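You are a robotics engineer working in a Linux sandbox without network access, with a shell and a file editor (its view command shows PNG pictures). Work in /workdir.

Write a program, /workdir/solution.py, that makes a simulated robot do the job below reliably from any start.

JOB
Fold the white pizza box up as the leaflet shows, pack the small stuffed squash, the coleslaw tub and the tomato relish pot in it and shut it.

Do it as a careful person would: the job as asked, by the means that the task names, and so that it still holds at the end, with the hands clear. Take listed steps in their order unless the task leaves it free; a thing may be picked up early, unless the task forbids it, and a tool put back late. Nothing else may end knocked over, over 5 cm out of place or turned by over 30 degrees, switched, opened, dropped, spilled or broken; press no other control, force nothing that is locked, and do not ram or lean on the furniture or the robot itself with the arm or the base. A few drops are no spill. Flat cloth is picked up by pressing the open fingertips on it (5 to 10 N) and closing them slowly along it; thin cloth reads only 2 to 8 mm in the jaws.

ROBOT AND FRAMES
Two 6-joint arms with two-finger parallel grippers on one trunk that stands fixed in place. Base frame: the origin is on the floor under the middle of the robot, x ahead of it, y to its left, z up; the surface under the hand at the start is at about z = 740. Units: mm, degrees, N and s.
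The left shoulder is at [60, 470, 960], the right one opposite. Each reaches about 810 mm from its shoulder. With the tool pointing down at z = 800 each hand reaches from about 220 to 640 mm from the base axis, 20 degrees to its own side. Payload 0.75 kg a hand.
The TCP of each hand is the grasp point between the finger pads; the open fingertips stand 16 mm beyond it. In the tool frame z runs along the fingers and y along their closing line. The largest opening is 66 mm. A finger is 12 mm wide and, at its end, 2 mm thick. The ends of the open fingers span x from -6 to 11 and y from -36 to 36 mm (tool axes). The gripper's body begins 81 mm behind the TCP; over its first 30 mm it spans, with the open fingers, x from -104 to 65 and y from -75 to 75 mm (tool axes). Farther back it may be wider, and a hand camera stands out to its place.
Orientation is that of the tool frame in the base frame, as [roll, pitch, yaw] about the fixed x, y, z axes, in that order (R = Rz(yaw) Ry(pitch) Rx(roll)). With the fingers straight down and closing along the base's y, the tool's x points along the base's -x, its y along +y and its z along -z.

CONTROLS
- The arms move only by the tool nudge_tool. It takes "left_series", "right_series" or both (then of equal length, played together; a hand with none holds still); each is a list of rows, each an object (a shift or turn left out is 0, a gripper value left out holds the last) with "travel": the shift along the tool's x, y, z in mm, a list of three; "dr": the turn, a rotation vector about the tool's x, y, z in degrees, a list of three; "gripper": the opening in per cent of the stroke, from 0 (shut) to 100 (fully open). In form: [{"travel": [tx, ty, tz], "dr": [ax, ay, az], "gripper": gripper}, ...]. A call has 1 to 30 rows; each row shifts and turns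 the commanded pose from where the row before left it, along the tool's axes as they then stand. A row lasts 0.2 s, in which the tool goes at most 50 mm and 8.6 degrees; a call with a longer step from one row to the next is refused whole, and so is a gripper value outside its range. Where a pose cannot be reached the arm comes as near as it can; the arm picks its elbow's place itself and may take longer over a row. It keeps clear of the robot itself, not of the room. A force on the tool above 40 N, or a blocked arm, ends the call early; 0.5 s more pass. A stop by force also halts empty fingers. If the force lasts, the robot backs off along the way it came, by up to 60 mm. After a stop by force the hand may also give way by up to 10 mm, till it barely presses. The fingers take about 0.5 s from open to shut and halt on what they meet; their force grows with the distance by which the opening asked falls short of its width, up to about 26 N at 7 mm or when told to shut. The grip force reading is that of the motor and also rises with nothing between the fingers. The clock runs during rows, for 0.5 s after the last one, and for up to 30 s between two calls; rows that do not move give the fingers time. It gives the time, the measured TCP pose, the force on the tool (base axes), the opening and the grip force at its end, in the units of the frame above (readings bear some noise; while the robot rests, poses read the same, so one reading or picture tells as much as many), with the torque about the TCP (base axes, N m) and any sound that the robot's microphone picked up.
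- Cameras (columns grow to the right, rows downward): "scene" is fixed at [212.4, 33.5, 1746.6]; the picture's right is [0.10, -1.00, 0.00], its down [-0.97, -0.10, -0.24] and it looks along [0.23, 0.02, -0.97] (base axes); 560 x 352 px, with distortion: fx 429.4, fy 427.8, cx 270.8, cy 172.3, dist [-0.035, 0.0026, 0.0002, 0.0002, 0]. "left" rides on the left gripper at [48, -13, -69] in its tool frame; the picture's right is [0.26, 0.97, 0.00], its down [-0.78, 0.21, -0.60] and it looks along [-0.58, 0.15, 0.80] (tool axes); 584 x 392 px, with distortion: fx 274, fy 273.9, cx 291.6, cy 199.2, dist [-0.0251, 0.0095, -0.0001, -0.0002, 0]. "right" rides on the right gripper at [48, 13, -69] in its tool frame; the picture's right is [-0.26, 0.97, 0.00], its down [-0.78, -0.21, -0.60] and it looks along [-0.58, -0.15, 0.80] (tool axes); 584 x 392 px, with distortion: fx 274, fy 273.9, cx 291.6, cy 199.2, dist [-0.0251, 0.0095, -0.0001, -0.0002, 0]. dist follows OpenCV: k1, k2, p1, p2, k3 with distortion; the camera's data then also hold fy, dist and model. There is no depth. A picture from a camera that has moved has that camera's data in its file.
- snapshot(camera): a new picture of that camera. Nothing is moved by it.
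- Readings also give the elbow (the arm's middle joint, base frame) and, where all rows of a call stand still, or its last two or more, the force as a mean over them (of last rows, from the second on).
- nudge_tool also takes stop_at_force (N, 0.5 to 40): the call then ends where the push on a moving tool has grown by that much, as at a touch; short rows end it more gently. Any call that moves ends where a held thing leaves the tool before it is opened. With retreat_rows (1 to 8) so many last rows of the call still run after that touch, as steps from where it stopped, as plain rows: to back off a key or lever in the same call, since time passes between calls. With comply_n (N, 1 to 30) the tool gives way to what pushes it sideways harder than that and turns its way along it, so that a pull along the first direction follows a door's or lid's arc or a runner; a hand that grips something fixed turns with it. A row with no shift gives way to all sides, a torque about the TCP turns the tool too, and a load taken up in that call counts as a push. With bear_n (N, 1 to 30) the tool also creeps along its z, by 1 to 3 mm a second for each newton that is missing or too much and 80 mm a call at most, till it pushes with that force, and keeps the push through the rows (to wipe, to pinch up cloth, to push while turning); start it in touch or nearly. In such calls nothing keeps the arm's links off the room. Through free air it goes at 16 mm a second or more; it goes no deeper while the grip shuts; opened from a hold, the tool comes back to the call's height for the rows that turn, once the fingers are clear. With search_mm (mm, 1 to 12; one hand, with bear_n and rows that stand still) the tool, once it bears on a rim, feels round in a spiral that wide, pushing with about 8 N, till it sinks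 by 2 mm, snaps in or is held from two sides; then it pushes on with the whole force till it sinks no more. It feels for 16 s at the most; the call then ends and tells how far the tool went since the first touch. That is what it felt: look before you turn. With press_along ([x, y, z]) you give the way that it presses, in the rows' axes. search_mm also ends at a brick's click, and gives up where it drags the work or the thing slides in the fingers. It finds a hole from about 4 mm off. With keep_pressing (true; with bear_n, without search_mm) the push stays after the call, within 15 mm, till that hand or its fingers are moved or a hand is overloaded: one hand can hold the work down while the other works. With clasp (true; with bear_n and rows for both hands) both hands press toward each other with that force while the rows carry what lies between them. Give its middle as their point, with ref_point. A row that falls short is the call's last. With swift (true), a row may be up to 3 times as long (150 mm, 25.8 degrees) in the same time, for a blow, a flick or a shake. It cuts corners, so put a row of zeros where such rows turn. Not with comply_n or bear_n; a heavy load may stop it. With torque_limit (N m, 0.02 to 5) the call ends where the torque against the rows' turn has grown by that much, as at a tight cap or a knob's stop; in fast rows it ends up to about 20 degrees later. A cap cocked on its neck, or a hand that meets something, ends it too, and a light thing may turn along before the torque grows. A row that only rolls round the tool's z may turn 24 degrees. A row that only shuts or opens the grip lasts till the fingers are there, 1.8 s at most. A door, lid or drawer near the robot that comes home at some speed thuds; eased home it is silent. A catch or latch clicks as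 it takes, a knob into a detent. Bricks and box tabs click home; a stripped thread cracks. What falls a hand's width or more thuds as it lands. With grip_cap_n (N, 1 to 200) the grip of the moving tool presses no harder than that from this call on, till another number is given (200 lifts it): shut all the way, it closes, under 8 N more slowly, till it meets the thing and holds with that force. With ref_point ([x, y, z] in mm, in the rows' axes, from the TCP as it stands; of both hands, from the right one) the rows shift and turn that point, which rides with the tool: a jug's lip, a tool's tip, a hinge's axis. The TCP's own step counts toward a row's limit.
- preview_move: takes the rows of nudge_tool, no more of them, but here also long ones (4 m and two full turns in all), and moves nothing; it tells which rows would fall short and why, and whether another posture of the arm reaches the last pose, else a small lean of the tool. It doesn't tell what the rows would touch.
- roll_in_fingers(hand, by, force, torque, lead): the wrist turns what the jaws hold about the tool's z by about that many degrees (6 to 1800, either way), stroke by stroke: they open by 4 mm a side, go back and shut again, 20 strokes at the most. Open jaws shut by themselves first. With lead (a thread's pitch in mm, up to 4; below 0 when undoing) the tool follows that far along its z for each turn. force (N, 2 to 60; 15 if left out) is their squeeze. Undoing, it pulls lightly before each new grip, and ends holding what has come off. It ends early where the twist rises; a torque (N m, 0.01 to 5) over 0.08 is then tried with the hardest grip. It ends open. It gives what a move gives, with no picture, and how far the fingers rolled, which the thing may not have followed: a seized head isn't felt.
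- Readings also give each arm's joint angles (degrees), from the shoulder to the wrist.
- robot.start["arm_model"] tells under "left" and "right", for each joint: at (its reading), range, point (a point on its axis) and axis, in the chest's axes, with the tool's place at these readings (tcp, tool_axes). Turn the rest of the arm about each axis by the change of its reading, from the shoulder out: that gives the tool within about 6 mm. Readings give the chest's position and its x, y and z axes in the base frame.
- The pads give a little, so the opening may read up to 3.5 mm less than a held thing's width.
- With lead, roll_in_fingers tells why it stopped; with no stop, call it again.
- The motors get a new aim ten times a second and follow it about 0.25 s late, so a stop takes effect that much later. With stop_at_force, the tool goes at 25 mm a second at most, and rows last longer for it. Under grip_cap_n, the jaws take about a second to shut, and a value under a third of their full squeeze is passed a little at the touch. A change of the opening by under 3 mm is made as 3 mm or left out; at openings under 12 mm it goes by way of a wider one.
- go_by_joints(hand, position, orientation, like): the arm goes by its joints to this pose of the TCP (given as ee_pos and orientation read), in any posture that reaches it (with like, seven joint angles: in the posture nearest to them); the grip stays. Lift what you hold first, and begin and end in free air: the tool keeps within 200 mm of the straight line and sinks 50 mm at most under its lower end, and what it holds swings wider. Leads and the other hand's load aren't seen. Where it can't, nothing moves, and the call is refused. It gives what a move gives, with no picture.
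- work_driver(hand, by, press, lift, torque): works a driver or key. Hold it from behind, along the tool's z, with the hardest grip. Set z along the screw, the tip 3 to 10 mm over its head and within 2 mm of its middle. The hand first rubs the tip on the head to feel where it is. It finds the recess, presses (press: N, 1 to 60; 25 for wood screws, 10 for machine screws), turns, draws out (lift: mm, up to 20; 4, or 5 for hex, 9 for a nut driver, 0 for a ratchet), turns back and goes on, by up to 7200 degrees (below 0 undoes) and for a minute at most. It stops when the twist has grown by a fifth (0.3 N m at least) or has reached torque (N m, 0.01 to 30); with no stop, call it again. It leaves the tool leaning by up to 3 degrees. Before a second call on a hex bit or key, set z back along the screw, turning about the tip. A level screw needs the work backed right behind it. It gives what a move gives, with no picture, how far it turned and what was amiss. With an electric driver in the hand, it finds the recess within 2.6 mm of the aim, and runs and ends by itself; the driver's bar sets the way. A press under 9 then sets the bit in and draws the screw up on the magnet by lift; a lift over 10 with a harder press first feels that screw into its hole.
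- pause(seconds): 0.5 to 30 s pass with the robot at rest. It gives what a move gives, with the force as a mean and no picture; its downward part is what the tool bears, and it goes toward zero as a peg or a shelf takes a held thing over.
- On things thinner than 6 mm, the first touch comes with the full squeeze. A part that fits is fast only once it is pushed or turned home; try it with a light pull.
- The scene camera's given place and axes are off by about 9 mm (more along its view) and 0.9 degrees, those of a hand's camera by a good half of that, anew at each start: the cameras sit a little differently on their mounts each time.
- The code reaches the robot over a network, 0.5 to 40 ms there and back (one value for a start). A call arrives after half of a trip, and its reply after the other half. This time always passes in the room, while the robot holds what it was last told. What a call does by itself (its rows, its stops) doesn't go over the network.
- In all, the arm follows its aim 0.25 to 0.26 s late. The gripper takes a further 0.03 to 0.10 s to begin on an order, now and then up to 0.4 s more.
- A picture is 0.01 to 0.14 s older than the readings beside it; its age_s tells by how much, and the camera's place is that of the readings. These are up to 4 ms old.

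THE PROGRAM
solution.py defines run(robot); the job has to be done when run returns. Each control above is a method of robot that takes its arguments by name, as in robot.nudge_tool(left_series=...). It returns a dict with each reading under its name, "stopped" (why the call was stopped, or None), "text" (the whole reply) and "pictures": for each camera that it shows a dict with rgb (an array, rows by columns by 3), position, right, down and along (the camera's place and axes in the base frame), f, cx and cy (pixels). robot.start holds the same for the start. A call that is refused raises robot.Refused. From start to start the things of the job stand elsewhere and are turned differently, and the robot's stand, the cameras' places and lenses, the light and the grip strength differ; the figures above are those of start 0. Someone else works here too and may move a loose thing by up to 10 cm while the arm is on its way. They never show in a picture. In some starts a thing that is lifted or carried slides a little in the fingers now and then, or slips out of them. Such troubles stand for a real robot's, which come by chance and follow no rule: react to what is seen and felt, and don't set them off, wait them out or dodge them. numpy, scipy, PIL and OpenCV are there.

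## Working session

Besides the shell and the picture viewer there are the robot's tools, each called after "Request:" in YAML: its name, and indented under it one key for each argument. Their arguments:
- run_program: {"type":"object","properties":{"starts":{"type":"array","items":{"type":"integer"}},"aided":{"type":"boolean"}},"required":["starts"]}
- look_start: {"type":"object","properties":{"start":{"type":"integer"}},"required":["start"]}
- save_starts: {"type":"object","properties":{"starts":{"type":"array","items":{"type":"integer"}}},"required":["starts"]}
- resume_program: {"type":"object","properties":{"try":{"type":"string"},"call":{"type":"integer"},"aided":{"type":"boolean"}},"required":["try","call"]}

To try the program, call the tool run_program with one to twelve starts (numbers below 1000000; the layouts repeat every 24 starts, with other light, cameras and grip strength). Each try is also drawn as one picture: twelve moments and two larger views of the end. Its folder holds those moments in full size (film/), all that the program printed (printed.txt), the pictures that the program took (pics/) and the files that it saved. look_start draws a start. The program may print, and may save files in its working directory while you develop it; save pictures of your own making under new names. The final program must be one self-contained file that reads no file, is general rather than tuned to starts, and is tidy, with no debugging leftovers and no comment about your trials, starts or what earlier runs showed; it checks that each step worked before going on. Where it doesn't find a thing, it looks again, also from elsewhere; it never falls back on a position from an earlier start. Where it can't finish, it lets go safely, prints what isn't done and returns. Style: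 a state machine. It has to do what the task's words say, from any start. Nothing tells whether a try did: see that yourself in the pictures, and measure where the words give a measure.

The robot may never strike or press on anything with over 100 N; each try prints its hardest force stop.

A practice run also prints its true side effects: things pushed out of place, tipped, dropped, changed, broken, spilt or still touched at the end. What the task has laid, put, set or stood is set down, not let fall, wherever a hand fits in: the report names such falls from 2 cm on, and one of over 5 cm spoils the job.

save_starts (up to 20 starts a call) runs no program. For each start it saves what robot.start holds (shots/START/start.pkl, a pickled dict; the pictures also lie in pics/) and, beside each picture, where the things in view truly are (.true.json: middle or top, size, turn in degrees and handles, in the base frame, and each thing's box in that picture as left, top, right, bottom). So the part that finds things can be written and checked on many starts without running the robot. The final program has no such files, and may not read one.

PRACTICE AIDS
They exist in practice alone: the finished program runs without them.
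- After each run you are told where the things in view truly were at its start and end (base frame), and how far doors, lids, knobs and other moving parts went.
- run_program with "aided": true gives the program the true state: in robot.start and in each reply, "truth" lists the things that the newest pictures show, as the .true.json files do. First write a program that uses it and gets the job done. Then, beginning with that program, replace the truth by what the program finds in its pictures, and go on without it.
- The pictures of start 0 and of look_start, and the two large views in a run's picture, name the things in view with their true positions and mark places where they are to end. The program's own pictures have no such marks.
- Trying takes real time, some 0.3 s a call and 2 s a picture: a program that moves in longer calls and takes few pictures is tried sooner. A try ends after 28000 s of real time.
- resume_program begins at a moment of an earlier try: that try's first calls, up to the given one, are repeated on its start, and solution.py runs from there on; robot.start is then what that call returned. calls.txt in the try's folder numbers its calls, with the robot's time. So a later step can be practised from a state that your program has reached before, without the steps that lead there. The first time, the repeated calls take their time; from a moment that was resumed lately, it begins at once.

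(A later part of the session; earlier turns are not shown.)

```bash
cd /workdir; cat dev/p9.py; for i in 26 27 28 34 35; do echo "--- e$i"; cat dev/e$i.py; done
```

```text
def turnbox(b,to,yaw,P=(101.5,40)):
    C,B=box(b); y0=np.degrees(np.arctan2(B[1,0],B[0,0])); T=np.array([*to,740.])
    fing=pick(b,[lambda f,t=t:rz(t)@frame(-Z,[f,0,0]) for t in(y0,yaw)],C+B@[*P,30])
    def W(u,z,w,g=None):
        Q=rz(y0+(yaw-y0)*u); return at(C+(T-C)*u+Q@[*P,z],Q@frame(Q.T@unit(Q@[0,0,-1]+np.array([.1,.1,0])*(1+max(0,z-30)/70)),[fing,0,0]),w,0,g=g)
    p,R=b.R.goal; b.go(right=[(np.r_[p[:2],985],None)],free=True)
    travel(b,W(0,230,40),zmin=985); b.go(right=[W(0,28,40)],free=True); b.go(right=[W(0,28,3,0)]*3,grip_cap_n=200)
    b.go(right=[W(u,29,3,0) for u in np.linspace(0,1,13)[1:]],step=25,tag='slid'); b.go(right=[W(1,29,40)]*2+[W(1,230,40)],free=True)
def clasp(b,r=125,sw=26,out=23,lam=25,drift=25,N=18,end=77):
    C,B=box(b); a0,l0=angle(b,'back wall'),angle(b,'lid'); w0={1:angle(b,'left lid wing'),-1:angle(b,'right lid wing')}; T0=a0+l0
    def W(sx,T,w=None,N=0,gap=0,up=0):
        u=np.clip((T-T0)/(135-T0),0,1); al=a0+(90-a0)*u
        w=w0[sx]+(92-w0[sx])*np.clip((T-T0)/(116-T0),0,1)
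        d=np.array([0,-cosd(T),sind(T)]); n=np.array([0,sind(T),cosd(T)])
        P=np.array([sx*(97.3+sw*cosd(w)+1.4*sind(w)+4.9+gap),-86.6-49*cosd(al)+drift*u,1.4+49*sind(al)+up])+r*d+(sw*sind(w)-1.4*cosd(w))*n
        z=-np.array([sx*sind(out),-cosd(out)*sind(lam),cosd(out)*cosd(lam)]); x=unit(np.array([sx,0,0])-z*(z@[sx,0,0]))
        return at(C+B@P,B@np.column_stack([x,np.cross(z,x),z]),0,0,B@[-sx*N,0,0])
    H={'right':1,'left':-1}
    for h,sx in H.items(): travel(b,W(sx,T0,gap=45,up=70),h,zmin=970)
    b.go(**{h:[W(sx,T0,gap=40),W(sx,T0,gap=10)] for h,sx in H.items()},free=True,tag='pre'); b.snap('scene')
    def run(Ts): b.go(**{h:[W(sx,T,N=np.interp(T,[T0,116,124],[0,14,N])) for T in Ts] for h,sx in H.items()},tag='T%d'%Ts[-1])
    run(np.linspace(T0,100,6)); run([104,108,112,116]); run([120,124]); b.snap('scene'); b.snap('left'); b.snap('right')
    run([128,132,136]); run([140,145,150]); run([155,160,164,90+end]); b.snap('scene')
    b.go(**{h:[W(sx,90+end,N=0),W(sx,90+end,gap=12,up=3),W(sx,90+end,gap=25,up=70)] for h,sx in H.items()},tag='off'); b.pause(3)
def press(b):
    C,B=box(b); p,R=b.L.goal; b.go(left=[(p+[-30,120,60],None)],free=True)
    R=b.R.goal[1]; P=C+B@[0,50,51.8]
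    b.go(right=[at(P+Z*110,R)],free=True); b.go(right=[at(P+Z*50,R),at(P+Z*25,R),at(P,R),at(P,R,F=-Z*10)],step=10,tag='press'); b.pause(8)
    b.go(right=[at(P,R),at(P+Z*90,R)],tag='up'); b.pause(10)
def clasp(b,r=105,drift=20,N=18):
    C,B=box(b); a0,l0=angle(b,'back wall'),angle(b,'lid'); w0={1:angle(b,'left lid wing'),-1:angle(b,'right lid wing')}; T0=a0+l0
    def lid(T,r,s):
        u=np.clip((T-T0)/(135-T0),0,1); al=a0+(90-a0)*u
        return np.array([0,-86.6-49*cosd(al)+drift*u,1.4+49*sind(al)])+r*np.array([0,-cosd(T),sind(T)])+s*np.array([0,sind(T),cosd(T)])
    def tool(sx,T,out):
        lam=np.interp(T,[T0,150,175],[32,8,0]); z=-np.array([sx*sind(out),-cosd(out)*sind(lam),cosd(out)*cosd(lam)])
        return frame(z,[-1,0,0])
    def W(sx,T,k,N=0,gap=0,up=0):
        w=w0[sx]+(93-w0[sx])*k
        P=lid(T,r,40*sind(w)+12)+[sx*(97.3+40*cosd(w)+1.4*sind(w)+1.1+gap),0,up]
        return at(C+B@P,B@tool(sx,T,26.5),0,0,B@[-sx*N,0,0])
    h=(52+1.4)/(-tool(1,150,26.5)[:,2]@[0,-sind(150),-cosd(150)]); rq=r+h*(-tool(1,150,26.5)[:,2]@[0,-cosd(150),sind(150)]); print('h',h,rq)
    def Q(sx,T,out,N,gap=0,up=0):
        R=tool(sx,T,out); P=lid(T,rq,-1.4)+[sx*(98.7+gap),0,up]
        return at(C+B@(P+R[:,2]*h-R[:,1]*sx*(2.08+.434*h)),B@R,0,0,B@[-sx*N,0,0])
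    H={'right':1,'left':-1}
    for hd,sx in H.items(): travel(b,W(sx,T0,0,gap=45,up=70),hd,zmin=970)
    b.go(**{hd:[W(sx,T0,0,gap=40),W(sx,T0,0,gap=10)] for hd,sx in H.items()},free=True,tag='pre'); b.snap('left'); b.snap('right')
    def run(f,pts,tag): b.go(**{hd:[f(sx,*p) for p in pts] for hd,sx in H.items()},tag=tag)
    run(W,[(T0,0,0),(T0,.2,3),(T0,.4,5),(T0+2,.6,7)],'A1')
    run(W,[(T,k,n) for T,k,n in zip(np.linspace(T0,105,6)[1:],np.linspace(.65,.85,5),np.linspace(7.5,9,5))],'A2')
    run(W,[(109,.95,11),(113,1,14),(117,1,N),(120,1,N)],'A3'); b.snap('left'); b.snap('right')
    run(W,[(T,1,N) for T in(125,130,135)],'B1'); run(W,[(T,1,N) for T in(140,145,150)],'B2'); b.snap('left')
    run(Q,[(T,o,N-4) for T,o in((150,21),(151,15),(153,9))],'C')
    run(Q,[(T,9,N-4) for T in(158,163,168,173)],'D'); b.snap('left')
    run(Q,[(173,9,7),(173,9,0),(173,9,0,15,0),(173,12,0,25,70)],'off'); b.pause(3)
def press(b):
    C,B=box(b); p,R=b.L.goal; b.go(left=[(p+[-30,120,60],None)],free=True)
    R=b.R.goal[1]; R=frame(unit([.3,.2,-1]),R[:,1]); P=C+B@[20,40,51.8]
    b.go(right=[at(P+Z*80,R)],free=True); b.go(right=[at(P+Z*50,R),at(P+Z*25,R),at(P,R),at(P,R,F=-Z*10)],step=10,tag='press'); b.pause(8)
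    b.go(right=[at(P,R),at(P+Z*70,R)],tag='up'); b.pause(10)
def thing(b,n): return [t for t in b.last['truth'] if t['name']==n][0]
def pack(b,name,XY,tilt,hgt,cap=5.5):
    t=thing(b,name); C,B=box(b); P=np.array([*t['centre'][:2],750+hgt-6.]); Q=C+B@[*XY,3+hgt-6]; S=np.array([60,470,0.])
    d0,d1=(P-S)*[1,1,0],(Q-S)*[1,1,0]
    d0=rz(40 if tilt>25 else 0)@d0
    if 'squash' in name:
        u=rz(t['yaw'])@[0,1,0]; d0=u*np.sign(u@d0); d1=-B[:,1]
    R0,R1=lean(d0,tilt),lean(d1,tilt); print(name,t)
    travel(b,at(P+Z*60,R0,66),'left',zmin=880); b.go(left=[(P+Z*32,R0)],free=True,tag='over'); b.snap('left')
    b.go(left=[(P,R0)],step=15,tag='down'); b.go(left=[at(P+R0@tipv(0,0),R0,66,0,g=0)]*8,grip_cap_n=cap,tag='grip')
    G=lambda p,R:at(p+R@tipv(0,0),R,66,0,g=0)
    b.go(left=[G(P+Z*80,R0),G(Q+Z*85,R1)],tag='carry',free=True); b.go(left=[G(Q+Z*8,R1),G(Q,R1)],step=15,tag='set'); b.snap('left')
    b.go(left=[(Q,R1,66)]*3+[(Q+Z*85,R1)],tag='up',free=True); print([ (t['name'],t['centre'],t.get('tilt')) for t in b.last['truth'] if t['name']==name])
def clasp2(b,r=105,lead=5,lam0=36):
    C,B=box(b); a0,l0=angle(b,'back wall'),angle(b,'lid'); w0={1:angle(b,'left lid wing'),-1:angle(b,'right lid wing')}; T0=a0+l0
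    def lid(T,r,s):
        u=np.clip((T-T0)/(135-T0),0,1); al=a0+(90-a0)*u
        return np.array([0,-86.6-49*cosd(al)+15*u,1.4+49*sind(al)])+r*np.array([0,-cosd(T),sind(T)])+s*np.array([0,sind(T),cosd(T)])
    def tool(sx,T,out):
        lam=np.interp(T,[T0,110,150,175],[lam0,28,8,0]); z=-np.array([sx*sind(out),-cosd(out)*sind(lam),cosd(out)*cosd(lam)])
        return frame(z,[-1,0,0])
    def W(sx,T,k,N=0,gap=0,up=0):
        w=w0[sx]+(93-w0[sx])*k
        P=lid(T,r,40*sind(w)+lead)+[sx*(97.3+40*cosd(w)+1.4*sind(w)+1.1+gap),0,up]
        return at(C+B@P,B@tool(sx,T,26.5),0,0,B@[-sx*N,0,0])
    H={'right':1,'left':-1}
    for hd,sx in H.items(): travel(b,W(sx,T0,0,gap=45,up=70),hd,zmin=970)
    b.go(**{hd:[W(sx,T0,0,gap=40),W(sx,T0,0,gap=10)] for hd,sx in H.items()},free=True,tag='pre')
    def run(f,pts,tag):
        b.go(**{hd:[f(sx,*p) for p in pts] for hd,sx in H.items()})
        c,Q=box(b); a,l=angle(b,'back wall'),angle(b,'lid'); T=a+l; o=[]
        for hd in H:
            p=Q.T@(b.arms[hd].tip()-c)-[0,-86.6-49*cosd(a),1.4+49*sind(a)]; o+=[hd[0],np.array([p[0],p@[0,-cosd(T),sind(T)],p@[0,sind(T),cosd(T)]]),'e',B.T@(b.arms[hd].pose()[0]-b.arms[hd].goal[0]),'F',B.T@b.arms[hd].F]
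        print(tag,np.array(pts[-1],float),*o,'w %.0f %.0f bw %.0f l %.0f'%(angle(b,'left lid wing'),angle(b,'right lid wing'),a,l),B.T@(c-C))
    run(W,[(T0,k,n) for k,n in((0,0),(.15,0),(.3,1),(.45,2),(.6,3),(.7,4))],'A1')
    run(W,[(T,.7,5) for T in np.linspace(T0,110,6)[1:]],'A2')
    for p in((114,.8,6),(118,.9,7),(122,1,8),(127,1,8),(132,1,8),(137,1,8),(142,1,8),(147,1,8)): run(W,[p],'B')
    b.snap('left'); b.snap('right')
    z=tool(1,147,26.5)[:,2]; h=(40+lead+1.4)/(z@[0,sind(147),cosd(147)]); rq=r-h*(z@[0,-cosd(147),sind(147)]); print('h',h,rq)
    def Q(sx,T,out,N,gap=0,up=0):
        R=tool(sx,T,out); P=lid(T,rq,-1.4)+[sx*(98.7+gap),0,up]
        return at(C+B@(P+R[:,2]*h-R[:,1]*sx*(2.08+.434*h)),B@R,0,0,B@[-sx*N,0,0])
    for p in((147,21,8),(148,15,8),(149,9,8),(154,9,8),(159,9,8),(164,9,8),(169,9,8),(173,9,8)): run(Q,[p],'C')
    b.snap('left'); b.snap('right')
    run(Q,[(173,9,4),(173,9,0),(173,9,0,15,0),(173,12,0,25,70)],'off'); b.pause(3)
def angle(b,n):
    T={t['name'][16:]:t for t in b.last['truth']}
    if n in T: return T[n]['now']
    if n=='back wall' and 'lid' in T:
        C,B=box(b); p=B.T@(np.array(T['lid']['centre'])-C); l=T['lid']['now']; a=np.arange(-5,100,.25)
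        return a[np.argmin(np.hypot(-86.6-49*cosd(a)-81.5*cosd(a+l)-p[1],1.4+49*sind(a)+81.5*sind(a+l)-p[2]))]
    return np.nan
--- e26
def main(b):
    b.snap('right'); b.go(right=[(b.R.goal[0]+[10,0,20],None)],free=True)
    C,B=box(b); L=Fold(b,C+B@[-10,135.6,1.4],B@[0,1,0],53,1,soft=22,V=30,cap=8)
    L.land(L.far(22),0,6); L.stroke(22,135); L.follow(9); L.shift(L.far(32)); L.hold=5; L.stroke(32,138); L.leave()
    b.snap('right')
    C,B=box(b); L=Fold(b,C+B@[-10,86.6,1.4],B@[0,1,0],51,1,V=30)
    L.land(2 if angle(b,'wall top')<72 else 6,-2.3,3); L.stroke(0,88); L.follow(6); L.shift(L.far(20)); L.top=45; L.hold=8; L.stroke(20,86,5); L.leave()
    b.snap('right')
--- e27
def main(b):
    b.snap('right'); b.go(right=[(b.R.goal[0]+[10,0,20],None,55)],free=True)
    C,B=box(b); L=Fold(b,C+B@[-10,86.6,1.4],B@[0,1,0],51,1,V=30)
    L.land(11,-2.3,14); L.stroke(0,88); L.follow(6); L.shift(L.far(20)); L.top=45; L.hold=8; L.stroke(20,86,5); L.leave()
    b.snap('right')
    lock(b,angle(b,'front wall'),angle(b,'front wall')+angle(b,'wall top')+angle(b,'inner wall'))
    b.snap('right')
--- e28
def front(b,X=-10):
    C,B=box(b); L=Fold(b,C+B@[X,86.6,1.4],B@[0,1,0],51,1)
    L.land(11,-2.3,14); L.stroke(0,88)
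    C,B=box(b); L.cr=np.r_[(C+B@[X,86.6,1.4])[:2],L.cr[2]]; L.shift(L.far(20))
    top=45; ts=np.linspace(0,top,10); path=[(t,L.span(min(86,L.stuck(20,t),t+45),t)) for t in ts]
    b.bear([L.W(*path[0],H=2,g=path[0][1]-11)]*3,grip_cap_n=10,tag='grip')
    b.bear([L.W(t,w-2,H=2,g=w-11) for t,w in path[1:]],tag='stroke')
    C,B=box(b); print('a',(L.cr-b.R.tip(-1))@L.out,(C+B@[X,86.6,1.4]-b.R.tip(-1))@L.out)
    L.a=(C+B@[X,86.6,1.4]-b.R.tip(-1))@L.out-1; L.follow(1)
    if not b.bear([L.W(t,L.span(86,t),H=3) for t in (45,40,33,26)],2,tag='up',grip_cap_n=14): return
    b.bear([L.W(t,L.span(88,t),H=4) for t in (19,12,6,3)],2,tag='unset'); b.pause(8)
    b.go(right=[L.W(3,40,18),L.W(3,66,14)],tag='open')
    b.go(right=[L.W(3,66,0),L.W(-5,66,0,5,a=L.a-4),L.W(-20,66,0,70,a=L.a-30),L.W(-20,66,0,100,a=L.a-45)],tag='left',free=True)
def lock(b,al,de,X=-10,r=30,slide=12):
    C,B=box(b); out=B@[0,1,0]; ax=np.cross(out,Z); R=frame(-Z,out)
    y0=86.6+49*cosd(al)+r*cosd(de)+2.4*sind(de); z0=1.4+49*sind(al)+r*sind(de)-2.4*cosd(de)
    def W(y,z,tau,w,V=0,H=0,g=None): return at(C+B@[X,y,z],rv(ax*tau)@R,w,-1,-Z*V-out*H,g)
    print('y0',y0,z0)
    b.go(right=[W(y0+22,z0+35,-20,66),W(y0+12,z0+2,-20,66)],free=True,tag='pre')
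    b.go(right=[W(y0,z0,-20,66,0),W(88-slide*.3,66,-20,66,3,2)],step=6,tag='1',grip_cap_n=200)
    b.go(right=[W(76-slide*.7,61,-20,60,5,3)],step=6,tag='2')
    b.go(right=[W(63-slide,54,-20,50,7,4)],step=6,tag='3')
    b.go(right=[W(58-slide,47,-14,42,12,4)],step=6,tag='4')
    if b.R.F[2]>28: return
    b.go(right=[W(56-slide,39,-5,37,14,2)],step=6,tag='5')
    if b.R.F[2]>28: return
    b.go(right=[W(57-slide,24,8,31,12)],step=6,tag='6')
    if b.R.F[2]>28: return
    b.go(right=[W(65-slide,14,8,22,8)],step=6,tag='7')
    b.go(right=[W(77-slide,12,7,8,4,g=0)]*4,step=6,tag='8')
    b.go(right=[W(72-slide,14,3,20)],tag='open'); b.go(right=[W(60-slide,14,0,44),W(60-slide,85,0,44),W(50,100,0,66)],tag='up',free=True)
def main(b):
    b.snap('right'); b.go(right=[(b.R.goal[0]+[10,0,20],None,55)],free=True)
    front(b)
    b.snap('right')
    if angle(b,'front wall')<40: return
    lock(b,angle(b,'front wall'),angle(b,'front wall')+angle(b,'wall top')+angle(b,'inner wall'))
    b.snap('right')
--- e34
def main(b):
    b.snap('right'); b.go(right=[(b.R.goal[0]+[10,10,25],None,66)],free=True)
    al=angle(b,'front wall'); de=al+angle(b,'wall top')+angle(b,'inner wall'); X=-10; r=46; a=b.R
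    C,B=box(b); out=B@[0,1,0]; ax=np.cross(out,Z); R=frame(-Z,out)
    y0=86.6+49*cosd(al)+r*cosd(de)+2.4*sind(de); z0=1.4+49*sind(al)+r*sind(de)-2.4*cosd(de)
    def W(y,z,tau,w,V=0,H=0,g=None,side=-1): return at(C+B@[X,y,z],rv(ax*tau)@R,w,side,-Z*V-out*H,g)
    def G(w,tag,cap=200,step=6):
        b.go(right=w,step=step,tag=tag,grip_cap_n=cap); c,Q=box(b); print('     tips in box',Q.T@(a.tip(-1)-c),Q.T@(a.tip(1)-c))
    def here(side): return (B.T@(a.tip(side)-C))[1:]
    b.go(right=[W(y0+22,z0+35,-20,66),W(y0+12,z0+2,-20,66)],free=True,tag='pre')
    G([W(y0,z0,-20,66,0),W(85,76,-20,66,1,1),W(60,68,-20,66,2,1)],'2')
    G([W(40,58,-15,66,4,2),W(36,52,-12,66,14,3)],'jam')
    y,z=here(-1); a.settle(14); z=z
    G([W(y,z,-12,w,14,2) for w in (60,54,48,44,40,40,40,40)],'feel',cap=4)
    wc=a.op
    G([W(y,z,-12,wc+4,14,2),W(y,z,7,wc+4,14,2),W(y,z,7,wc-7,14,2),W(y,z,7,wc-7,14,2),W(y,z,0,wc-7,16,2)],'land')
    w=wc-7; y,z=here(1); z-=0
    G([W(y,z,-3,w,24,6,side=1),W(y-3,z,-12,w,24,9,side=1)],'shift')
    G([W(y-7,z,-16,w,24,9,side=1)]*2,'free')
    G([W(y-7,z,0,w,22,7,side=1),W(y-7,z,8,w,18,5,side=1)],'flat')
    y,z=here(-1); a.settle(14); w=a.op
    G([W(y,z-2,18,w,13,2),W(y,z-2,18,w+16,13,2),W(y,z-2,18,w+16,13,2),W(y,z-4,0,w+12,13,2)],'over')
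    y,z=here(-1); print('y z',y,z); r=np.hypot(w-2,0); y0=y+np.sqrt(max(1,r*r-(51.8-z)**2))
    def A(de,tau,V,m=0,g=None): return W(y0+r*cosd(de)+1.4*sind(de),50.4+r*sind(de)-1.4*cosd(de),tau,8.2-r*cosd(de)-1.4*sind(de)+m,V,0,g)
    G([A(210,0,13,2),A(220,1,13,1)],'220')
    G([A(230,2,12,0),A(240,2,11,-1)],'240')
    G([A(250,3,9,-2),A(260,4,7,-2)],'260')
    G([A(270,5,6,0,0)]*5,'squeeze'); print([l for l in b.last['text'].split('\n') if 'sound' in l]); b.snap('right')
    G([A(270,5,0,14)]*3,'open'); b.go(right=[(a.goal[0]+Z*80,None,30)],tag='up',step=20); b.pause(3); b.snap('right')
--- e35
def main(b):
    a=b.R; C,B=box(b); out=B@[0,1,0]; ax=np.cross(out,Z); p0,R0=a.pose(); t0=a.tip()
    a.grip=0
    def G(z,tau,tag):
        b.go(right=[at(t0+Z*z,rv(ax*tau)@R0,25,0,g=0)]*4,step=4,turn=4,tag=tag,grip_cap_n=200); print('   ',[angle(b,n) for n in('front wall','wall top','inner wall')],[l for l in b.last['text'].split('\n') if 'sound' in l])
    b.snap('right')
    G(6,0,'up6'); G(14,0,'up14'); G(14,-8,'t-8'); G(14,-16,'t-16'); G(14,0,'t0'); G(14,8,'t8'); G(14,-8,'t-8'); G(14,0,'t0')
    b.snap('right')
```

```bash
cd /workdir; for i in 19 20 21 22 23 24 25 29 30 31 33 36 37 38 39 40 41 42 43 44 45 46 47; do echo "--- e$i"; cat dev/e$i.py; done; ls runs | tail -50 | tr '\n' ' '
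```

```text
--- e19
def main(b):
    b.snap('scene'); b.go(right=[(b.R.goal[0]+[10,0,20],None)],free=True)
    ear(b,-1,1,1); ear(b,-1,-1,1)
--- e20
def main(b):
    b.snap('scene'); b.go(right=[(b.R.goal[0]+[10,0,20],None)],free=True)
    C,B=box(b); out=B@[1,0,0]; cr=C+B@[101.5,0,1.4]
    L=Lever(b,cr,out,pick(b,[lambda f:frame(-Z,f*out)],cr)); L.land(41,3)
    L.sweep([(15,60,3),(28,50,5),(33,42,6),(35,34,6),(35,28,6),(35,25,5)]); b.pause(5); L.leave([(35,34),(28,55)])
    for sx,sy in((1,1),(1,-1),(-1,-1),(-1,1)): ear(b,sx,sy)
    b.snap('right'); b.snap('scene')
--- e21
def main(b):
    b.snap('right'); b.go(right=[(b.R.goal[0]+[10,0,20],None)],free=True)
    C,B=box(b); L=Fold(b,C+B@[-10,135.6,1.4],B@[0,1,0],53,1,soft=20)
    L.ratchet(135); L.shift(44); L.sweep(175); L.leave()
    b.snap('right')
--- e22
def main(b):
    b.snap('right'); b.go(right=[(b.R.goal[0]+[10,0,20],None)],free=True)
    C,B=box(b); L=Fold(b,C+B@[-10,86.6,1.4],B@[0,1,0],51,1)
    L.land(9,-2.3,3); L.stroke(0,92); L.follow(3); L.shift(L.far(22)); L.top=45; L.stroke(22,92); L.follow(3); L.shift(L.far(38)); L.top=32
    L.hold=6; L.stroke(38,95); L.leave()
    b.snap('right')
--- e23
def main(b):
    b.snap('right'); b.go(right=[(b.R.goal[0]+[10,0,20],None)],free=True)
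    lock(b)
    b.snap('right')
--- e24
def side(b,sx):
    C,B=box(b); L=Fold(b,C+B@[101.5*sx,0,1.4],B@[sx,0,0],48.6)
    r=L.ratchet(132); L.shift(L.far(r)); L.sweep(165,30,8); L.leave()
def main(b):
    b.snap('scene'); b.go(right=[(b.R.goal[0]+[10,0,20],None)],free=True)
    drag(b,(425,-225),0)
    side(b,-1); side(b,1)
    b.snap('right')
--- e25
def main(b):
    b.snap('scene'); b.snap('right'); b.go(right=[(b.R.goal[0]+[10,0,20],None)],free=True)
    for sx,sy in((1,1),(1,-1),(-1,-1),(-1,1)): ear(b,sx,sy,end=115)
    b.snap('right')
    C,B=box(b); L=Fold(b,C+B@[-10,135.6,1.4],B@[0,1,0],53,1,soft=12)
    L.land(L.far(0),-2.3); L.stroke(0,135); L.follow(6); L.shift(L.far(20)); L.hold=5; L.stroke(20,135); L.leave()
    b.snap('right')
--- e29
def main(b):
    b.snap('right'); b.go(right=[(b.R.goal[0]+[10,10,25],None,66)],free=True)
    al=angle(b,'front wall'); de=al+angle(b,'wall top')+angle(b,'inner wall'); X=-10; r=46
    C,B=box(b); out=B@[0,1,0]; ax=np.cross(out,Z); R=frame(-Z,out)
    y0=86.6+49*cosd(al)+r*cosd(de)+2.4*sind(de); z0=1.4+49*sind(al)+r*sind(de)-2.4*cosd(de)
    def W(y,z,tau,w,V=0,H=0,g=None): return at(C+B@[X,y,z],rv(ax*tau)@R,w,-1,-Z*V-out*H,g)
    def G(w,tag):
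        b.go(right=w,step=6,tag=tag,grip_cap_n=200); c,Q=box(b); print('     tip in box',Q.T@(b.R.tip(-1)-c))
    print('y0',y0,z0,al,de)
    b.go(right=[W(y0+22,z0+35,-20,66),W(y0+12,z0+2,-20,66)],free=True,tag='pre')
    G([W(y0,z0,-20,66,0),W(85,76,-20,66,1,1)],'1')
    G([W(60,68,-20,66,2,1)],'2')
    G([W(40,58,-15,66,4,2)],'3')
    G([W(36,52,-12,66,14,3)],'4')
    G([W(24,52,-12,62,18,9)],'5')
    G([W(12,52,-12,58,18,9)],'6')
    G([W(12,46,-10,56,22,6)],'7')
    G([W(14,40,-8,54,22,4)],'8')
    b.snap('right')
--- e30
def place(b,v): C,B=box(b); return C+B@v
def main(b):
    b.snap("scene"); b.go(right=[(b.R.goal[0]+[10,0,20],None)],free=True); drag(b,[420,-230])
    for sx in(-1,1):
        C,B=box(b); look=lambda:place(b,[101.5*sx,0,1.4]); L=Fold(b,look(),B@[sx,0,0],48.6)
        r=L.ratchet(132,look=look); L.shift(L.far(r)); L.flatten()
    b.snap('right')
    for sx,sy in((1,1),(-1,1),(-1,-1),(1,-1)): ear(b,sx,sy,end=125)
    b.snap('right')
--- e31
def main(b):
    a=b.R; C,B=box(b); out=B@[0,1,0]; t0=a.tip(-1); R=a.pose()[1]
    def W(y,z,V=0,H=0): return at(t0+out*y+Z*z,R,66,-1,-Z*V-out*H)
    def G(w,tag):
        b.go(right=w,step=4,tag=tag); c,Q=box(b); print('     tip in box',Q.T@(b.R.tip(-1)-c))
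    a.play=PLAY*[0,1,0,0,0,0]; a.bias=np.zeros(6)
    G([W(0,0)],'0')
    for z in (3,6,9,12,0,-4,4,7,-3,3,5,-3,3,-5):
        G([W(z*.6-3,z,0,0)],'z%d'%z)
    b.snap('right')
--- e33
def main(b):
    b.snap('right'); b.go(right=[(b.R.goal[0]+[10,10,25],None,66)],free=True)
    al=angle(b,'front wall'); de=al+angle(b,'wall top')+angle(b,'inner wall'); X=-10; r=46; a=b.R
    C,B=box(b); out=B@[0,1,0]; ax=np.cross(out,Z); R=frame(-Z,out)
    y0=86.6+49*cosd(al)+r*cosd(de)+2.4*sind(de); z0=1.4+49*sind(al)+r*sind(de)-2.4*cosd(de)
    def W(y,z,tau,w,V=0,H=0,g=None,side=-1): return at(C+B@[X,y,z],rv(ax*tau)@R,w,side,-Z*V-out*H,g)
    def G(w,tag,cap=200,step=6):
        b.go(right=w,step=step,tag=tag,grip_cap_n=cap); c,Q=box(b); print('     tips in box',Q.T@(a.tip(-1)-c),Q.T@(a.tip(1)-c))
    def here(side): return (B.T@(a.tip(side)-C))[1:]
    b.go(right=[W(y0+22,z0+35,-20,66),W(y0+12,z0+2,-20,66)],free=True,tag='pre')
    G([W(y0,z0,-20,66,0),W(85,76,-20,66,1,1),W(60,68,-20,66,2,1)],'2')
    G([W(40,58,-15,66,4,2),W(36,52,-12,66,14,3)],'jam')
    y,z=here(-1); a.settle(14); z=z
    G([W(y,z,-12,w,14,2) for w in (60,54,48,44,40,40,40,40)],'feel',cap=4)
    wc=a.op
    G([W(y,z,-12,wc+4,14,2),W(y,z,7,wc+4,14,2),W(y,z,7,wc-7,14,2),W(y,z,7,wc-7,14,2),W(y,z,0,wc-7,16,2)],'land')
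    w=wc-7; y,z=here(1); z-=0
    G([W(y,z,-3,w,24,6,side=1),W(y-3,z,-12,w,24,9,side=1)],'shift')
    G([W(y-8,z,-24,w,24,9,side=1)]*4,'free')
    G([W(y-8,z,0,w,24,8,side=1)],'flat')
    G([W(y-8,z,18,w,24,6,side=1)],'roll')
    G([W(y-8,z,35,w,24,4,side=1)],'roll2')
    y,z=here(-1); a.settle(16); w=a.op
    G([W(y,z,33,w+7,14,0),W(y,z,33,w+7,14,0),W(y,z,20,w+3,14,0),W(y,z,7,w-4,14,0)],'hang')
    y,z=here(1); w=a.op
    G([W(y,z-5,7,w-8,12,side=1),W(y,z-9,7,w-16,10,side=1)],'pinch')
    G([W(y,z-11,7,w-22,8,side=1),W(y,z-12,7,10,6,side=1)],'pinch2')
    G([W(y,z-12,7,8,6,side=1,g=0)]*5,'squeeze'); print(b.last['text'][:600]); b.snap('right')
    G([W(y+4,z-12,5,24,0,side=1)]*3,'open'); G([W(y+6,z+70,5,30,0,side=1)],'up',step=20); b.pause(3); b.snap('right')
--- e36
def main(b):
    a=b.R; a.grip=0
    b.go(right=[(a.goal[0]-Z*6,None,8)],tag='dn'); b.go(right=[(a.goal[0],None,30)],tag='open'); b.go(right=[(a.goal[0]+Z*110,None,66)],tag='up'); b.snap('right'); b.pause(10)
    b.go(right=[(a.goal[0]+[-60,-60,60],None,66)],tag='up'); b.snap('right')
    b.go(right=[(a.goal[0]+[0,-150,0],None,66)],tag='up'); b.snap('right'); b.snap('scene')
--- e37
def main(b):
    b.snap('scene')
    for sx in (-1,1):
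        C,B=box(b); L=Fold(b,C+B@[97.3*sx,-232,1.4],B@[sx,0,0],40.2,H=1)
        L.land(L.far(0),-2.3); L.stroke(0,90); L.follow(5); L.shift(L.far(24)); L.stroke(24,92); L.leave(); b.snap('right')
    C,B=box(b); L=Fold(b,C+B@[0,-298.7,1.4],B@[0,-1,0],40.5,H=1)
    L.ratchet(135); L.shift(46); L.sweep(175,24,8); L.leave(); b.snap('right')
--- e38
def main(b):
    b.snap('scene'); slide(b,(400,-100)); b.snap('scene')
    C,B=box(b); L=Fold2(b,C+B@[97.3,-232,1.4],B@[1,0,0],40.2,H=2)
    L.first(); L.stroke(0,90); L.follow(5); L.shift(L.far(30)); L.stroke(30,95,top=33); L.leave(); b.snap('right')
    C,B=box(b); L=Fold2(b,C+B@[0,-298.7,1.4],B@[0,-1,0],40.5,H=2)
    L.first(); L.stroke(0,90); L.follow(5); L.shift(L.far(30)); L.stroke(30,135); L.follow(3); L.shift(46); L.sweep(175,24,8); L.leave(); b.snap('right')
--- e39
def main(b):
    b.snap('scene'); slide(b,(425,-115),4); b.snap('scene')
    over(b,'right lid wing',(-97.3,-232),(-1,0),40.2,170)
    over(b,'left lid wing',(97.3,-232),(1,0),40.2,170)
    over(b,'lid flap',(0,-298.7),(0,-1),40.5,178)
--- e40
def main(b):
    b.snap('scene')
    C,B=box(b); L=Fold2(b,C+B@[97.3,-232,1.4],B@[1,0,0],40.2,H=2); L.land(44,0,6)
    C,B=box(b); L.a=(C+B@[97.3,-232,0]-b.R.tip(-L.side))@L.out; L.follow(0); print('a',L.a)
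    pts=[(15,62),(28,54)]+[L.arc(p,27) for p in np.linspace(110,168,6)]
    b.bear([L.W(t,w,21,H=2) for t,w in pts],tag='sweep',grip_cap_n=200); b.pause(8)
    b.go(right=[L.W(t,min(66,w+3),18) for t,w in pts[-2::-1]]+[L.W(3,66,14)],turn=8,tag='back'); L.leave()
    anchor(b); lift(b); b.snap('scene')
--- e41
def main(b):
    b.snap('scene')
    anchor(b,-60,10,16,18); lift(b); b.snap('scene')
--- e42
def main(b):
    b.L.settle(16); b.L.width=b.L.grip=0; b.snap('scene'); shut(b); b.snap('right')
--- e43
def main(b):
    b.snap('scene'); slide(b,(425,-115),4); b.snap('scene'); ear2(b,1); ear2(b,-1); b.snap('scene')
    wing(b,'right lid wing',-1); b.snap('scene'); wing(b,'left lid wing',1); flap(b)
    b.go(right=[(b.R.goal[0]+[0,0,50],None)],free=True); b.snap('scene')
--- e44
def main(b):
    b.snap('scene')
    anchor(b,-20,5,28,18); raise_lid(b); crease(b); b.snap('scene')
--- e45
def main(b):
    b.snap('scene')
    clasp(b); press(b); b.snap('scene')
--- e46
def main(b):
    b.snap('scene')
    pack(b,'tomato relish pot',(22,-12),36,28); b.snap('scene'); pack(b,'coleslaw tub',(48,42),24,36)
    b.go(left=[([330,200,900],None)],free=True); b.snap('scene')
    turnbox(b,(460,-70),-80); b.snap('scene')
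--- e47
def main(b):
    b.snap('scene'); clasp2(b); press(b); b.snap('scene')
037_start12 038_start12 039_start12 040_start12 041_start12 042_start12 043_start12 044_start12 045_start12 046_start12 047_start12 048_start12 049_start12 050_start12 051_start12 052_start12 053_start12 054_start12 055_start12 056_start12 057_start12 058_start12 059_start12 060_start12 061_start12 062_start12 063_start12 064_start12 065_start12 066_start12 067_start12 068_start12 069_start12 070_start12 071_start12 072_start12 073_start12 074_start12 075_start12 076_start12 077_start12 078_start12 079_start12 080_start12 081_start12 082_start12 083_start0 083_start18 083_start22 083_start7 
```

```bash
cd /workdir; cat dev/fing2.py dev/flat.py dev/tab.py; python3 dev/tab.py; cat mont.py
```

```text
from fing import *
def nominal(h):
    s=1 if h=='right' else -1
    C=np.array([[-.2588*s,.9659,0],[-.776,-.208*s,-.596],[-.576,-.154*s,.803]]); U,_,V=np.linalg.svd(C); return U@V,np.array([48,13.*s,-69])
def model(g,h=33):
    xa,xb,z0,a,ay,b,by,yb=g; P=[];D=[];N=[]
    for s in(1,-1):
        for t in np.linspace(3,35,9):
            P.append([xa-a*t,s*(h+ay*t),z0-t]);D.append([-a,s*ay,-1]);N.append([-1,0,0])
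            P.append([xb+b*t,s*(h+yb+by*t),z0-t]);D.append([b,s*by,-1]);N.append([1,0,0])
        for t in np.linspace(.2,.7,5):
            P.append([xa+(xb-xa)*t,s*h,z0]);D.append([1,0,0]);N.append([0,0,1])
    return np.array(P),np.array(D),np.array(N,float)
def pr(pic,h,x,P):
    C,c=nominal(h); return pix(pic,(P-c-x[:3])@(Rot.from_rotvec(np.radians(x[3:])).as_matrix()@C).T)
def meas(pic,h,x,g,w,half=33):
    P,D,N=model(g,half); u=pr(pic,h,x,P); d=pr(pic,h,x,P+D*.1)-u; d/=np.linalg.norm(d,axis=1)[:,None]; n=np.c_[d[:,1],-d[:,0]]
    n*=np.sign(np.sum((pr(pic,h,x,P+N*.1)-u)*n,1))[:,None]
    s=np.arange(-w-2,w+2.01,.5); m=(u[:,None]+s[None,:,None]*n[:,None]).astype(np.float32)
    r=cv2.remap(cv2.GaussianBlur(pic['rgb'][...,1].astype(np.float32),(0,0),.7),m[...,0],m[...,1],cv2.INTER_LINEAR)
    gr=(r[:,6:-2]-r[:,2:-6])*(r[:,:-8]<75); ss=s[4:-4]
    j=np.clip(gr.argmax(1),1,len(ss)-2); ar=np.arange(len(j)); a,b,c=gr[ar,j-1],gr[ar,j],gr[ar,j+1]
    off=ss[j]+.5*np.clip(.5*(a-c)/np.minimum(a-2*b+c,-1e-6),-1,1)
    return b>20,u+off[:,None]*n,n
g=np.array([1.7,11.5,16,.35,.06,.15,.3,1.])
items=[]
for i in range(24):
    s=pickle.load(open(f'../shots/{i}/start.pkl','rb')); items.append([s['pictures']['right'],'right',np.zeros(6)])
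def resid(pic,h,x,g,M): return (np.sum((pr(pic,h,x,model(g)[0])-M[1])*M[2],1)*M[0])
for w,sc in[(45,10),(30,5),(10,2),(4,.5),(3,.3)]:
    Ms=[]
    for it in items:
        for k in range(2):
            M=meas(*it,g,w); it[2]=least_squares(lambda x:np.r_[resid(it[0],it[1],x,g,M),x[:3]*.1,x[3:]*2],it[2],loss='cauchy',f_scale=sc).x
        Ms.append(M)
    if w>10: continue
    def res(v):
        X=v[8:].reshape(-1,6)
        return np.concatenate([np.r_[resid(it[0],it[1],x,v[:8],M),x[:3]*.1,x[3:]*2] for it,x,M in zip(items,X,Ms)]+[X.mean(0)*[.5,.5,.5,8,8,8]])
    s=least_squares(res,np.r_[g,np.concatenate([it[2] for it in items])],loss="soft_l1",f_scale=1,max_nfev=60,x_scale="jac")
    g=s.x[:8]
    for it,x in zip(items,s.x[8:].reshape(-1,6)): it[2]=x
    print(np.round(g,3).tolist(),np.median(np.abs(s.fun)))
for it,M in zip(items[:13],Ms): print(it[2],M[0].sum(),np.abs(resid(it[0],it[1],it[2],g,M)).mean().round(2))
X=np.array([it[2] for it in items]); print(X.mean(0),X.std(0))
pic=pickle.load(open('../runs/005_start12/log.pkl','rb'))[-1][2]; x=items[12][2]
M=meas(pic,'right',x,g,8,16.55); print(np.sum((pr(pic,'right',x,model(g,16.55)[0])-M[1])*M[2],1)*M[0])
import numpy as np,cv2,pickle,json
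from scipy.spatial.transform import Rotation as Rot
from scipy.optimize import least_squares
def rpy(o): return Rot.from_euler('xyz',o,degrees=True).as_matrix()
def pix(pic,X):
    x=X[...,0]/X[...,2]; y=X[...,1]/X[...,2]; k1,k2,p1,p2,k3=pic['dist']; r2=x*x+y*y; s=1+k1*r2+k2*r2*r2
    return np.stack([pic['f']*(x*s+2*p1*x*y+p2*(r2+2*x*x))+pic['cx'],pic['fy']*(y*s+p1*(r2+2*y*y)+2*p2*x*y)+pic['cy']],-1)
# half outline, counter-clockwise seen from above (card on the left)
H=[(0,-339),(81,-339),(91,-298.7),(97.3,-298.7),(97.3,-292),(137.5,-276),(137.5,-185),(128,-168),(117,-154),(107,-145),(97.3,-140.5),(97.3,-135.6),(101.5,-135.6),(101.5,-84),(104.5,-84),(104.5,-138.4),(139.5,-138.4),(149,-118),(149,-83.3),(150.6,-83.3),(150.6,83.3),(149,83.3),(149,121.5),(138,141.7),(103.5,141.7),(103.5,84),(101.5,84),(101.5,135.6),(98,135.6),(96,188.5),(73,188.5),(73,190.8),(39,190.8),(39,188.5),(0,188.5)]
H=np.array(H,float)
SL=np.array([(38,77.5),(38,81.5),(74,81.5),(74,77.5),(38,77.5)],float)
def segs():
    out=[]
    for P in (H,SL):
        for a,b in zip(P[:-1],P[1:]): out.append((a,b))
    return out
def samples(step=5):
    P=[];N=[];I=[];T=[]
    for k,(a,b) in enumerate(segs()):
        L=np.linalg.norm(b-a)
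        if L<9: continue
        n=max(1,int((L-4)/step)); d=(b-a)/L; nn=np.array([d[1],-d[0]])
        for t in np.linspace(3,L-3,n):
            for s in(1,-1):
                p=a+d*t; P.append([s*p[0],p[1],2.8]); N.append([s*nn[0],nn[1],0]); I.append(k); T.append(t/L)
    return np.array(P),np.array(N),np.array(I),np.array(T)
P0,N0,I0,T0=samples()
NARROW=np.isin(I0,[12,14,24,26])|(I0>=len(H)-1)
def measure(pic,R,t,w,sel):
    rgb=pic['rgb'].astype(np.float32)
    X=P0@R.T+t; ok=(X[:,2]>30)&(np.abs(X[:,0]/X[:,2])<1.2)&(np.abs(X[:,1]/X[:,2])<.85)&sel
    u=pix(pic,X); tan=np.cross([0,0,1],N0); d=pix(pic,(P0+tan)@R.T+t)-u; d/=np.linalg.norm(d,axis=1)[:,None]; n=np.c_[d[:,1],-d[:,0]]
    n*=np.sign(np.sum((pix(pic,(P0+N0)@R.T+t)-u)*n,1))[:,None]
    s=np.arange(-w-2,w+2.01,.5); acc=0
    for k in(-1,0,1):
        m=(u[:,None]+s[None,:,None]*n[:,None]+k*d[:,None]).astype(np.float32)
        acc=acc+cv2.remap(rgb,m[...,0],m[...,1],cv2.INTER_LINEAR)/3
    r=acc[...,0]; g=(r[:,:-4]-r[:,4:])[:,2:-2] if False else r[:,2:-6]-r[:,6:-2]
    ss=s[4:-4]; dark=cv2.erode(acc.max(2),np.ones((1,11),np.uint8))[:,4:-4]<65
    g=np.where(dark&~NARROW[:,None],0,g); g=np.where(r[:,:-8]<80,0,g)
    j=np.clip(g.argmax(1),1,len(ss)-2); ar=np.arange(len(j)); a,b,c=g[ar,j-1],g[ar,j],g[ar,j+1]
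    off=ss[j]+.5*np.clip(.5*(a-c)/np.minimum(a-2*b+c,-1e-6),-1,1)
    ok&=(b>12)&(b>=a)&(b>=c)&(a>0)&(c>0)
    return ok,u+off[:,None]*n,n
def fit(pic,R,t):
    for w,sc in[(25,6),(25,3),(12,2),(6,1),(3,.5),(2,.4)]:
        ok,m,n=measure(pic,R,t,w,~NARROW if w>3 else np.ones(len(P0),bool))
        def res(x):
            Q=Rot.from_rotvec(x[:3]).as_matrix()
            return np.r_[np.sum((pix(pic,(P0[ok]@R.T+t)@Q.T+x[3:])-m[ok])*n[ok],1),x[:3]*3,x[3:]*.01]
        s=least_squares(res,np.zeros(6),loss='cauchy',f_scale=sc,x_scale=[.01]*3+[1]*3,max_nfev=15)
        Q=Rot.from_rotvec(s.x[:3]).as_matrix(); R=Q@R; t=Q@t+s.x[3:]
    return R,t,ok,m,n,s.fun[:-6]
def prior(pic,c,yaw):
    C=np.array([pic['right'],pic['down'],pic['along']]); U,_,V=np.linalg.svd(C); C=U@V
    return C@rpy([0,0,yaw]),C@(np.array([c[0],c[1],740])-pic['position']),C
if __name__=='__main__':
    np.set_printoptions(precision=1,suppress=True,linewidth=200)
    items=[(l[2],(422,-164),0.2,l[1],l[0]) for l in pickle.load(open('runs/005_start12/log.pkl','rb'))[:15]]
    for i in range(24):
        s=pickle.load(open(f'shots/{i}/start.pkl','rb')); b=json.load(open(f'shots/{i}/pics/000_scene.true.json'))['things'][0]
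        items.append((s['pictures']['right'],b['centre'],b['yaw']-180,s,'right'))
    out=[]
    for pic,c,yaw,rd,h in items:
        R0,t0,C=prior(pic,c,yaw); R,t,ok,m,n,r=fit(pic,R0,t0)
        B=rpy([0,0,yaw]); Ct=R@B.T; pos=np.array([c[0],c[1],740])-Ct.T@t
        dR=Ct.T@C; tcp=np.array(rd[h+'_ee_pos']); tt=pos+dR@(tcp-pic['position'])
        print(ok.sum(),'med %.2f'%np.median(np.abs(r)),'inl %.2f'%np.mean(np.abs(r)<1),'rot',Rot.from_matrix(dR).as_rotvec(degrees=True),'tcp',tt-tcp,np.array(rd[h+'_joint angles']))
        out.append((pic,R,t,ok,m,n,r))
    pickle.dump(out,open('dev/flatfit.pkl','wb'))
import json,glob,numpy as np
for s in range(24):
    T={}
    for f in glob.glob(f'shots/{s}/pics/*.true.json'):
        d=json.load(open(f)); d=d if isinstance(d,list) else d.get('things',d.get('truth'))
        for t in d: T[t['name']]=t
    b=T['white pizza box']; C=np.array(b['centre'][:2]); y=(b['yaw']%360-180); a=np.radians(y); B=np.array([[np.cos(a),-np.sin(a)],[np.sin(a),np.cos(a)]])
    def P(t): return np.array(t.get('centre',t.get('top'))[:2])
    o=f"{s:2d} C({C[0]:.0f},{C[1]:.0f}) {y:4.0f} "
    for n,t in T.items():
        if n.startswith('white'): continue
        p=P(t); q=B.T@(p-C); k=n.split()[-1][:4]
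        if k in('boar','leaf'): o+=f"{k}({p[0]:.0f},{p[1]:.0f})B({q[0]:.0f},{q[1]:.0f}){(t['yaw']-y+90)%180-90:.0f} "
        elif k in('squa','tub','pot'): o+=f"{k}[L{np.linalg.norm(p-[60,470]):.0f} R{np.linalg.norm(p-[60,-470]):.0f}] "
        else: o+=f"{k}B({q[0]:.0f},{q[1]:.0f}) "
    print(o)
 0 C(437,-16)   -5 squa[L550 R954] tub[L449 R868] pot[L391 R819] 
 1 C(479,-153)   11 squa[L697 R936] tub[L604 R839] pot[L549 R779] 
 2 C(384,-87)   -4 squa[L537 R852] tub[L434 R789] pot[L373 R755] boar(467,231)B(61,323)-85 
 3 C(396,-74)  -11 squa[L538 R843] tub[L430 R791] pot[L364 R765] boar(465,230)B(10,312)-84 
 4 C(427,-85)  -17 squa[L488 R839] tub[L414 R751] pot[L378 R700] 
 5 C(357,-168)    2 squa[L532 R706] tub[L431 R673] pot[L372 R663] boar(384,131)B(37,298)74 
 6 C(410,-210)    3 squa[L543 R729] tub[L464 R660] pot[L423 R623] boar(406,120)B(13,330)-89 
 7 C(320,-24)   -1 squa[L405 R826] tub[L514 R882] pot[L587 R924] boar(490,274)B(165,301)89 
 8 C(327,-151)   30 squa[L510 R719] tub[L419 R671] pot[L370 R650] boar(371,143)B(185,233)55 
 9 C(440,-197)  -14 squa[L579 R678] tub[L494 R619] pot[L448 R591] boar(400,71)B(-104,250)-80 
10 C(411,-145)   -5 squa[L533 R751] tub[L444 R688] pot[L396 R657] boar(410,148)B(-27,292)-84 
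11 C(427,-154)   -4 squa[L694 R865] tub[L595 R781] pot[L535 R731] 
12 C(422,-164)    0 squa[L621 R819] tub[L526 R741] pot[L471 R696] boar(518,147)B(96,311)-86 
13 C(411,-48)   23 squa[L505 R828] tub[L409 R764] pot[L355 R729] boar(430,224)B(124,243)71 
14 C(392,-203)  -11 squa[L472 R649] tub[L565 R700] pot[L630 R741] boar(434,96)B(-16,302)-86 
15 C(427,-47)   20 squa[L543 R871] tub[L425 R838] pot[L351 R825] boar(483,266)B(160,275)55 
16 C(346,-91)    7 squa[L494 R751] tub[L402 R700] pot[L352 R677] boar(378,173)B(64,258)81 
17 C(366,-7)   13 squa[L292 R770] tub[L384 R819] pot[L451 R857] boar(348,275)B(46,279)80 
18 C(511,-321)    9 squa[L652 R784] tub[L623 R667] pot[L616 R592] 
19 C(415,-232)   -6 squa[L619 R724] tub[L525 R659] pot[L472 R625] boar(461,81)B(13,316)-88 
20 C(437,-44)  -11 squa[L569 R878] tub[L465 R809] pot[L402 R771] boar(505,235)B(14,287)-77 
21 C(404,-35)    6 squa[L460 R817] tub[L562 R892] pot[L631 R945] boar(535,250)B(160,270)-90 
22 C(311,-292)   -2 squa[L559 R682] tub[L528 R580] pot[L521 R519] boar(394,50)B(71,345)-63 leaf(615,-341)B(306,-38)-85 
23 C(456,-147)    8 squa[L541 R832] tub[L451 R754] pot[L402 R711] boar(462,201)B(54,344)-89 
import sys,numpy as np,cv2,glob
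from PIL import Image
# usage: mont.py ncol scale files...
nc=int(sys.argv[1]); sc=float(sys.argv[2]); ims=[]
for f in sys.argv[3:]:
    im=np.array(Image.open(f).convert('RGB'))
    if 'left' in f.split('/')[-1] or 'right' in f.split('/')[-1]: im=im[::-1,::-1].copy()
    im=cv2.resize(im,None,fx=sc,fy=sc,interpolation=cv2.INTER_CUBIC if sc>1 else cv2.INTER_AREA)
    cv2.putText(im,f.split('/')[-1][:-4],(5,18),0,0.55,(255,0,0),2); ims.append(im)
H=max(i.shape[0] for i in ims); W=max(i.shape[1] for i in ims)
out=np.zeros((H*((len(ims)+nc-1)//nc),W*nc,3),np.uint8)
for k,im in enumerate(ims): out[k//nc*H:k//nc*H+im.shape[0],k%nc*W:k%nc*W+im.shape[1]]=im
Image.fromarray(out).save('/workdir/v/m.png')
```

```bash
cd /workdir; ls runs/083_start0/pics | head -40; python3 mont.py 2 1.4 runs/083_start{0,7,18,22}/pics/001_scene.png 2>/dev/null || ls runs/083_start7/pics
```

```text
000_left.json
000_left.png
000_right.json
000_right.png
000_scene.json
000_scene.png
002_scene.json
002_scene.png
004_right.json
004_right.png
007_right.json
007_right.png
010_right.json
010_right.png
014_right.json
014_right.png
017_right.json
017_right.png
019_right.json
019_right.png
022_right.json
022_right.png
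026_left.json
026_left.png
028_left.json
028_left.png
031_left.json
031_left.png
033_left.json
033_left.png
036_left.json
036_left.png
038_left.json
038_left.png
000_left.json
000_left.png
000_right.json
000_right.png
000_scene.json
000_scene.png
002_scene.json
002_scene.png
004_right.json
004_right.png
007_right.json
007_right.png
010_right.json
010_right.png
014_right.json
014_right.png
018_right.json
018_right.png
021_right.json
021_right.png
023_right.json
023_right.png
027_left.json
027_left.png
030_left.json
030_left.png
032_left.json
032_left.png
035_left.json
035_left.png
037_left.json
037_left.png
039_left.json
039_left.png
```

```bash
cd /workdir; python3 mont.py 2 1.4 runs/083_start{0,7,18,22}/pics/002_scene.png
```

```text
(no output)
```

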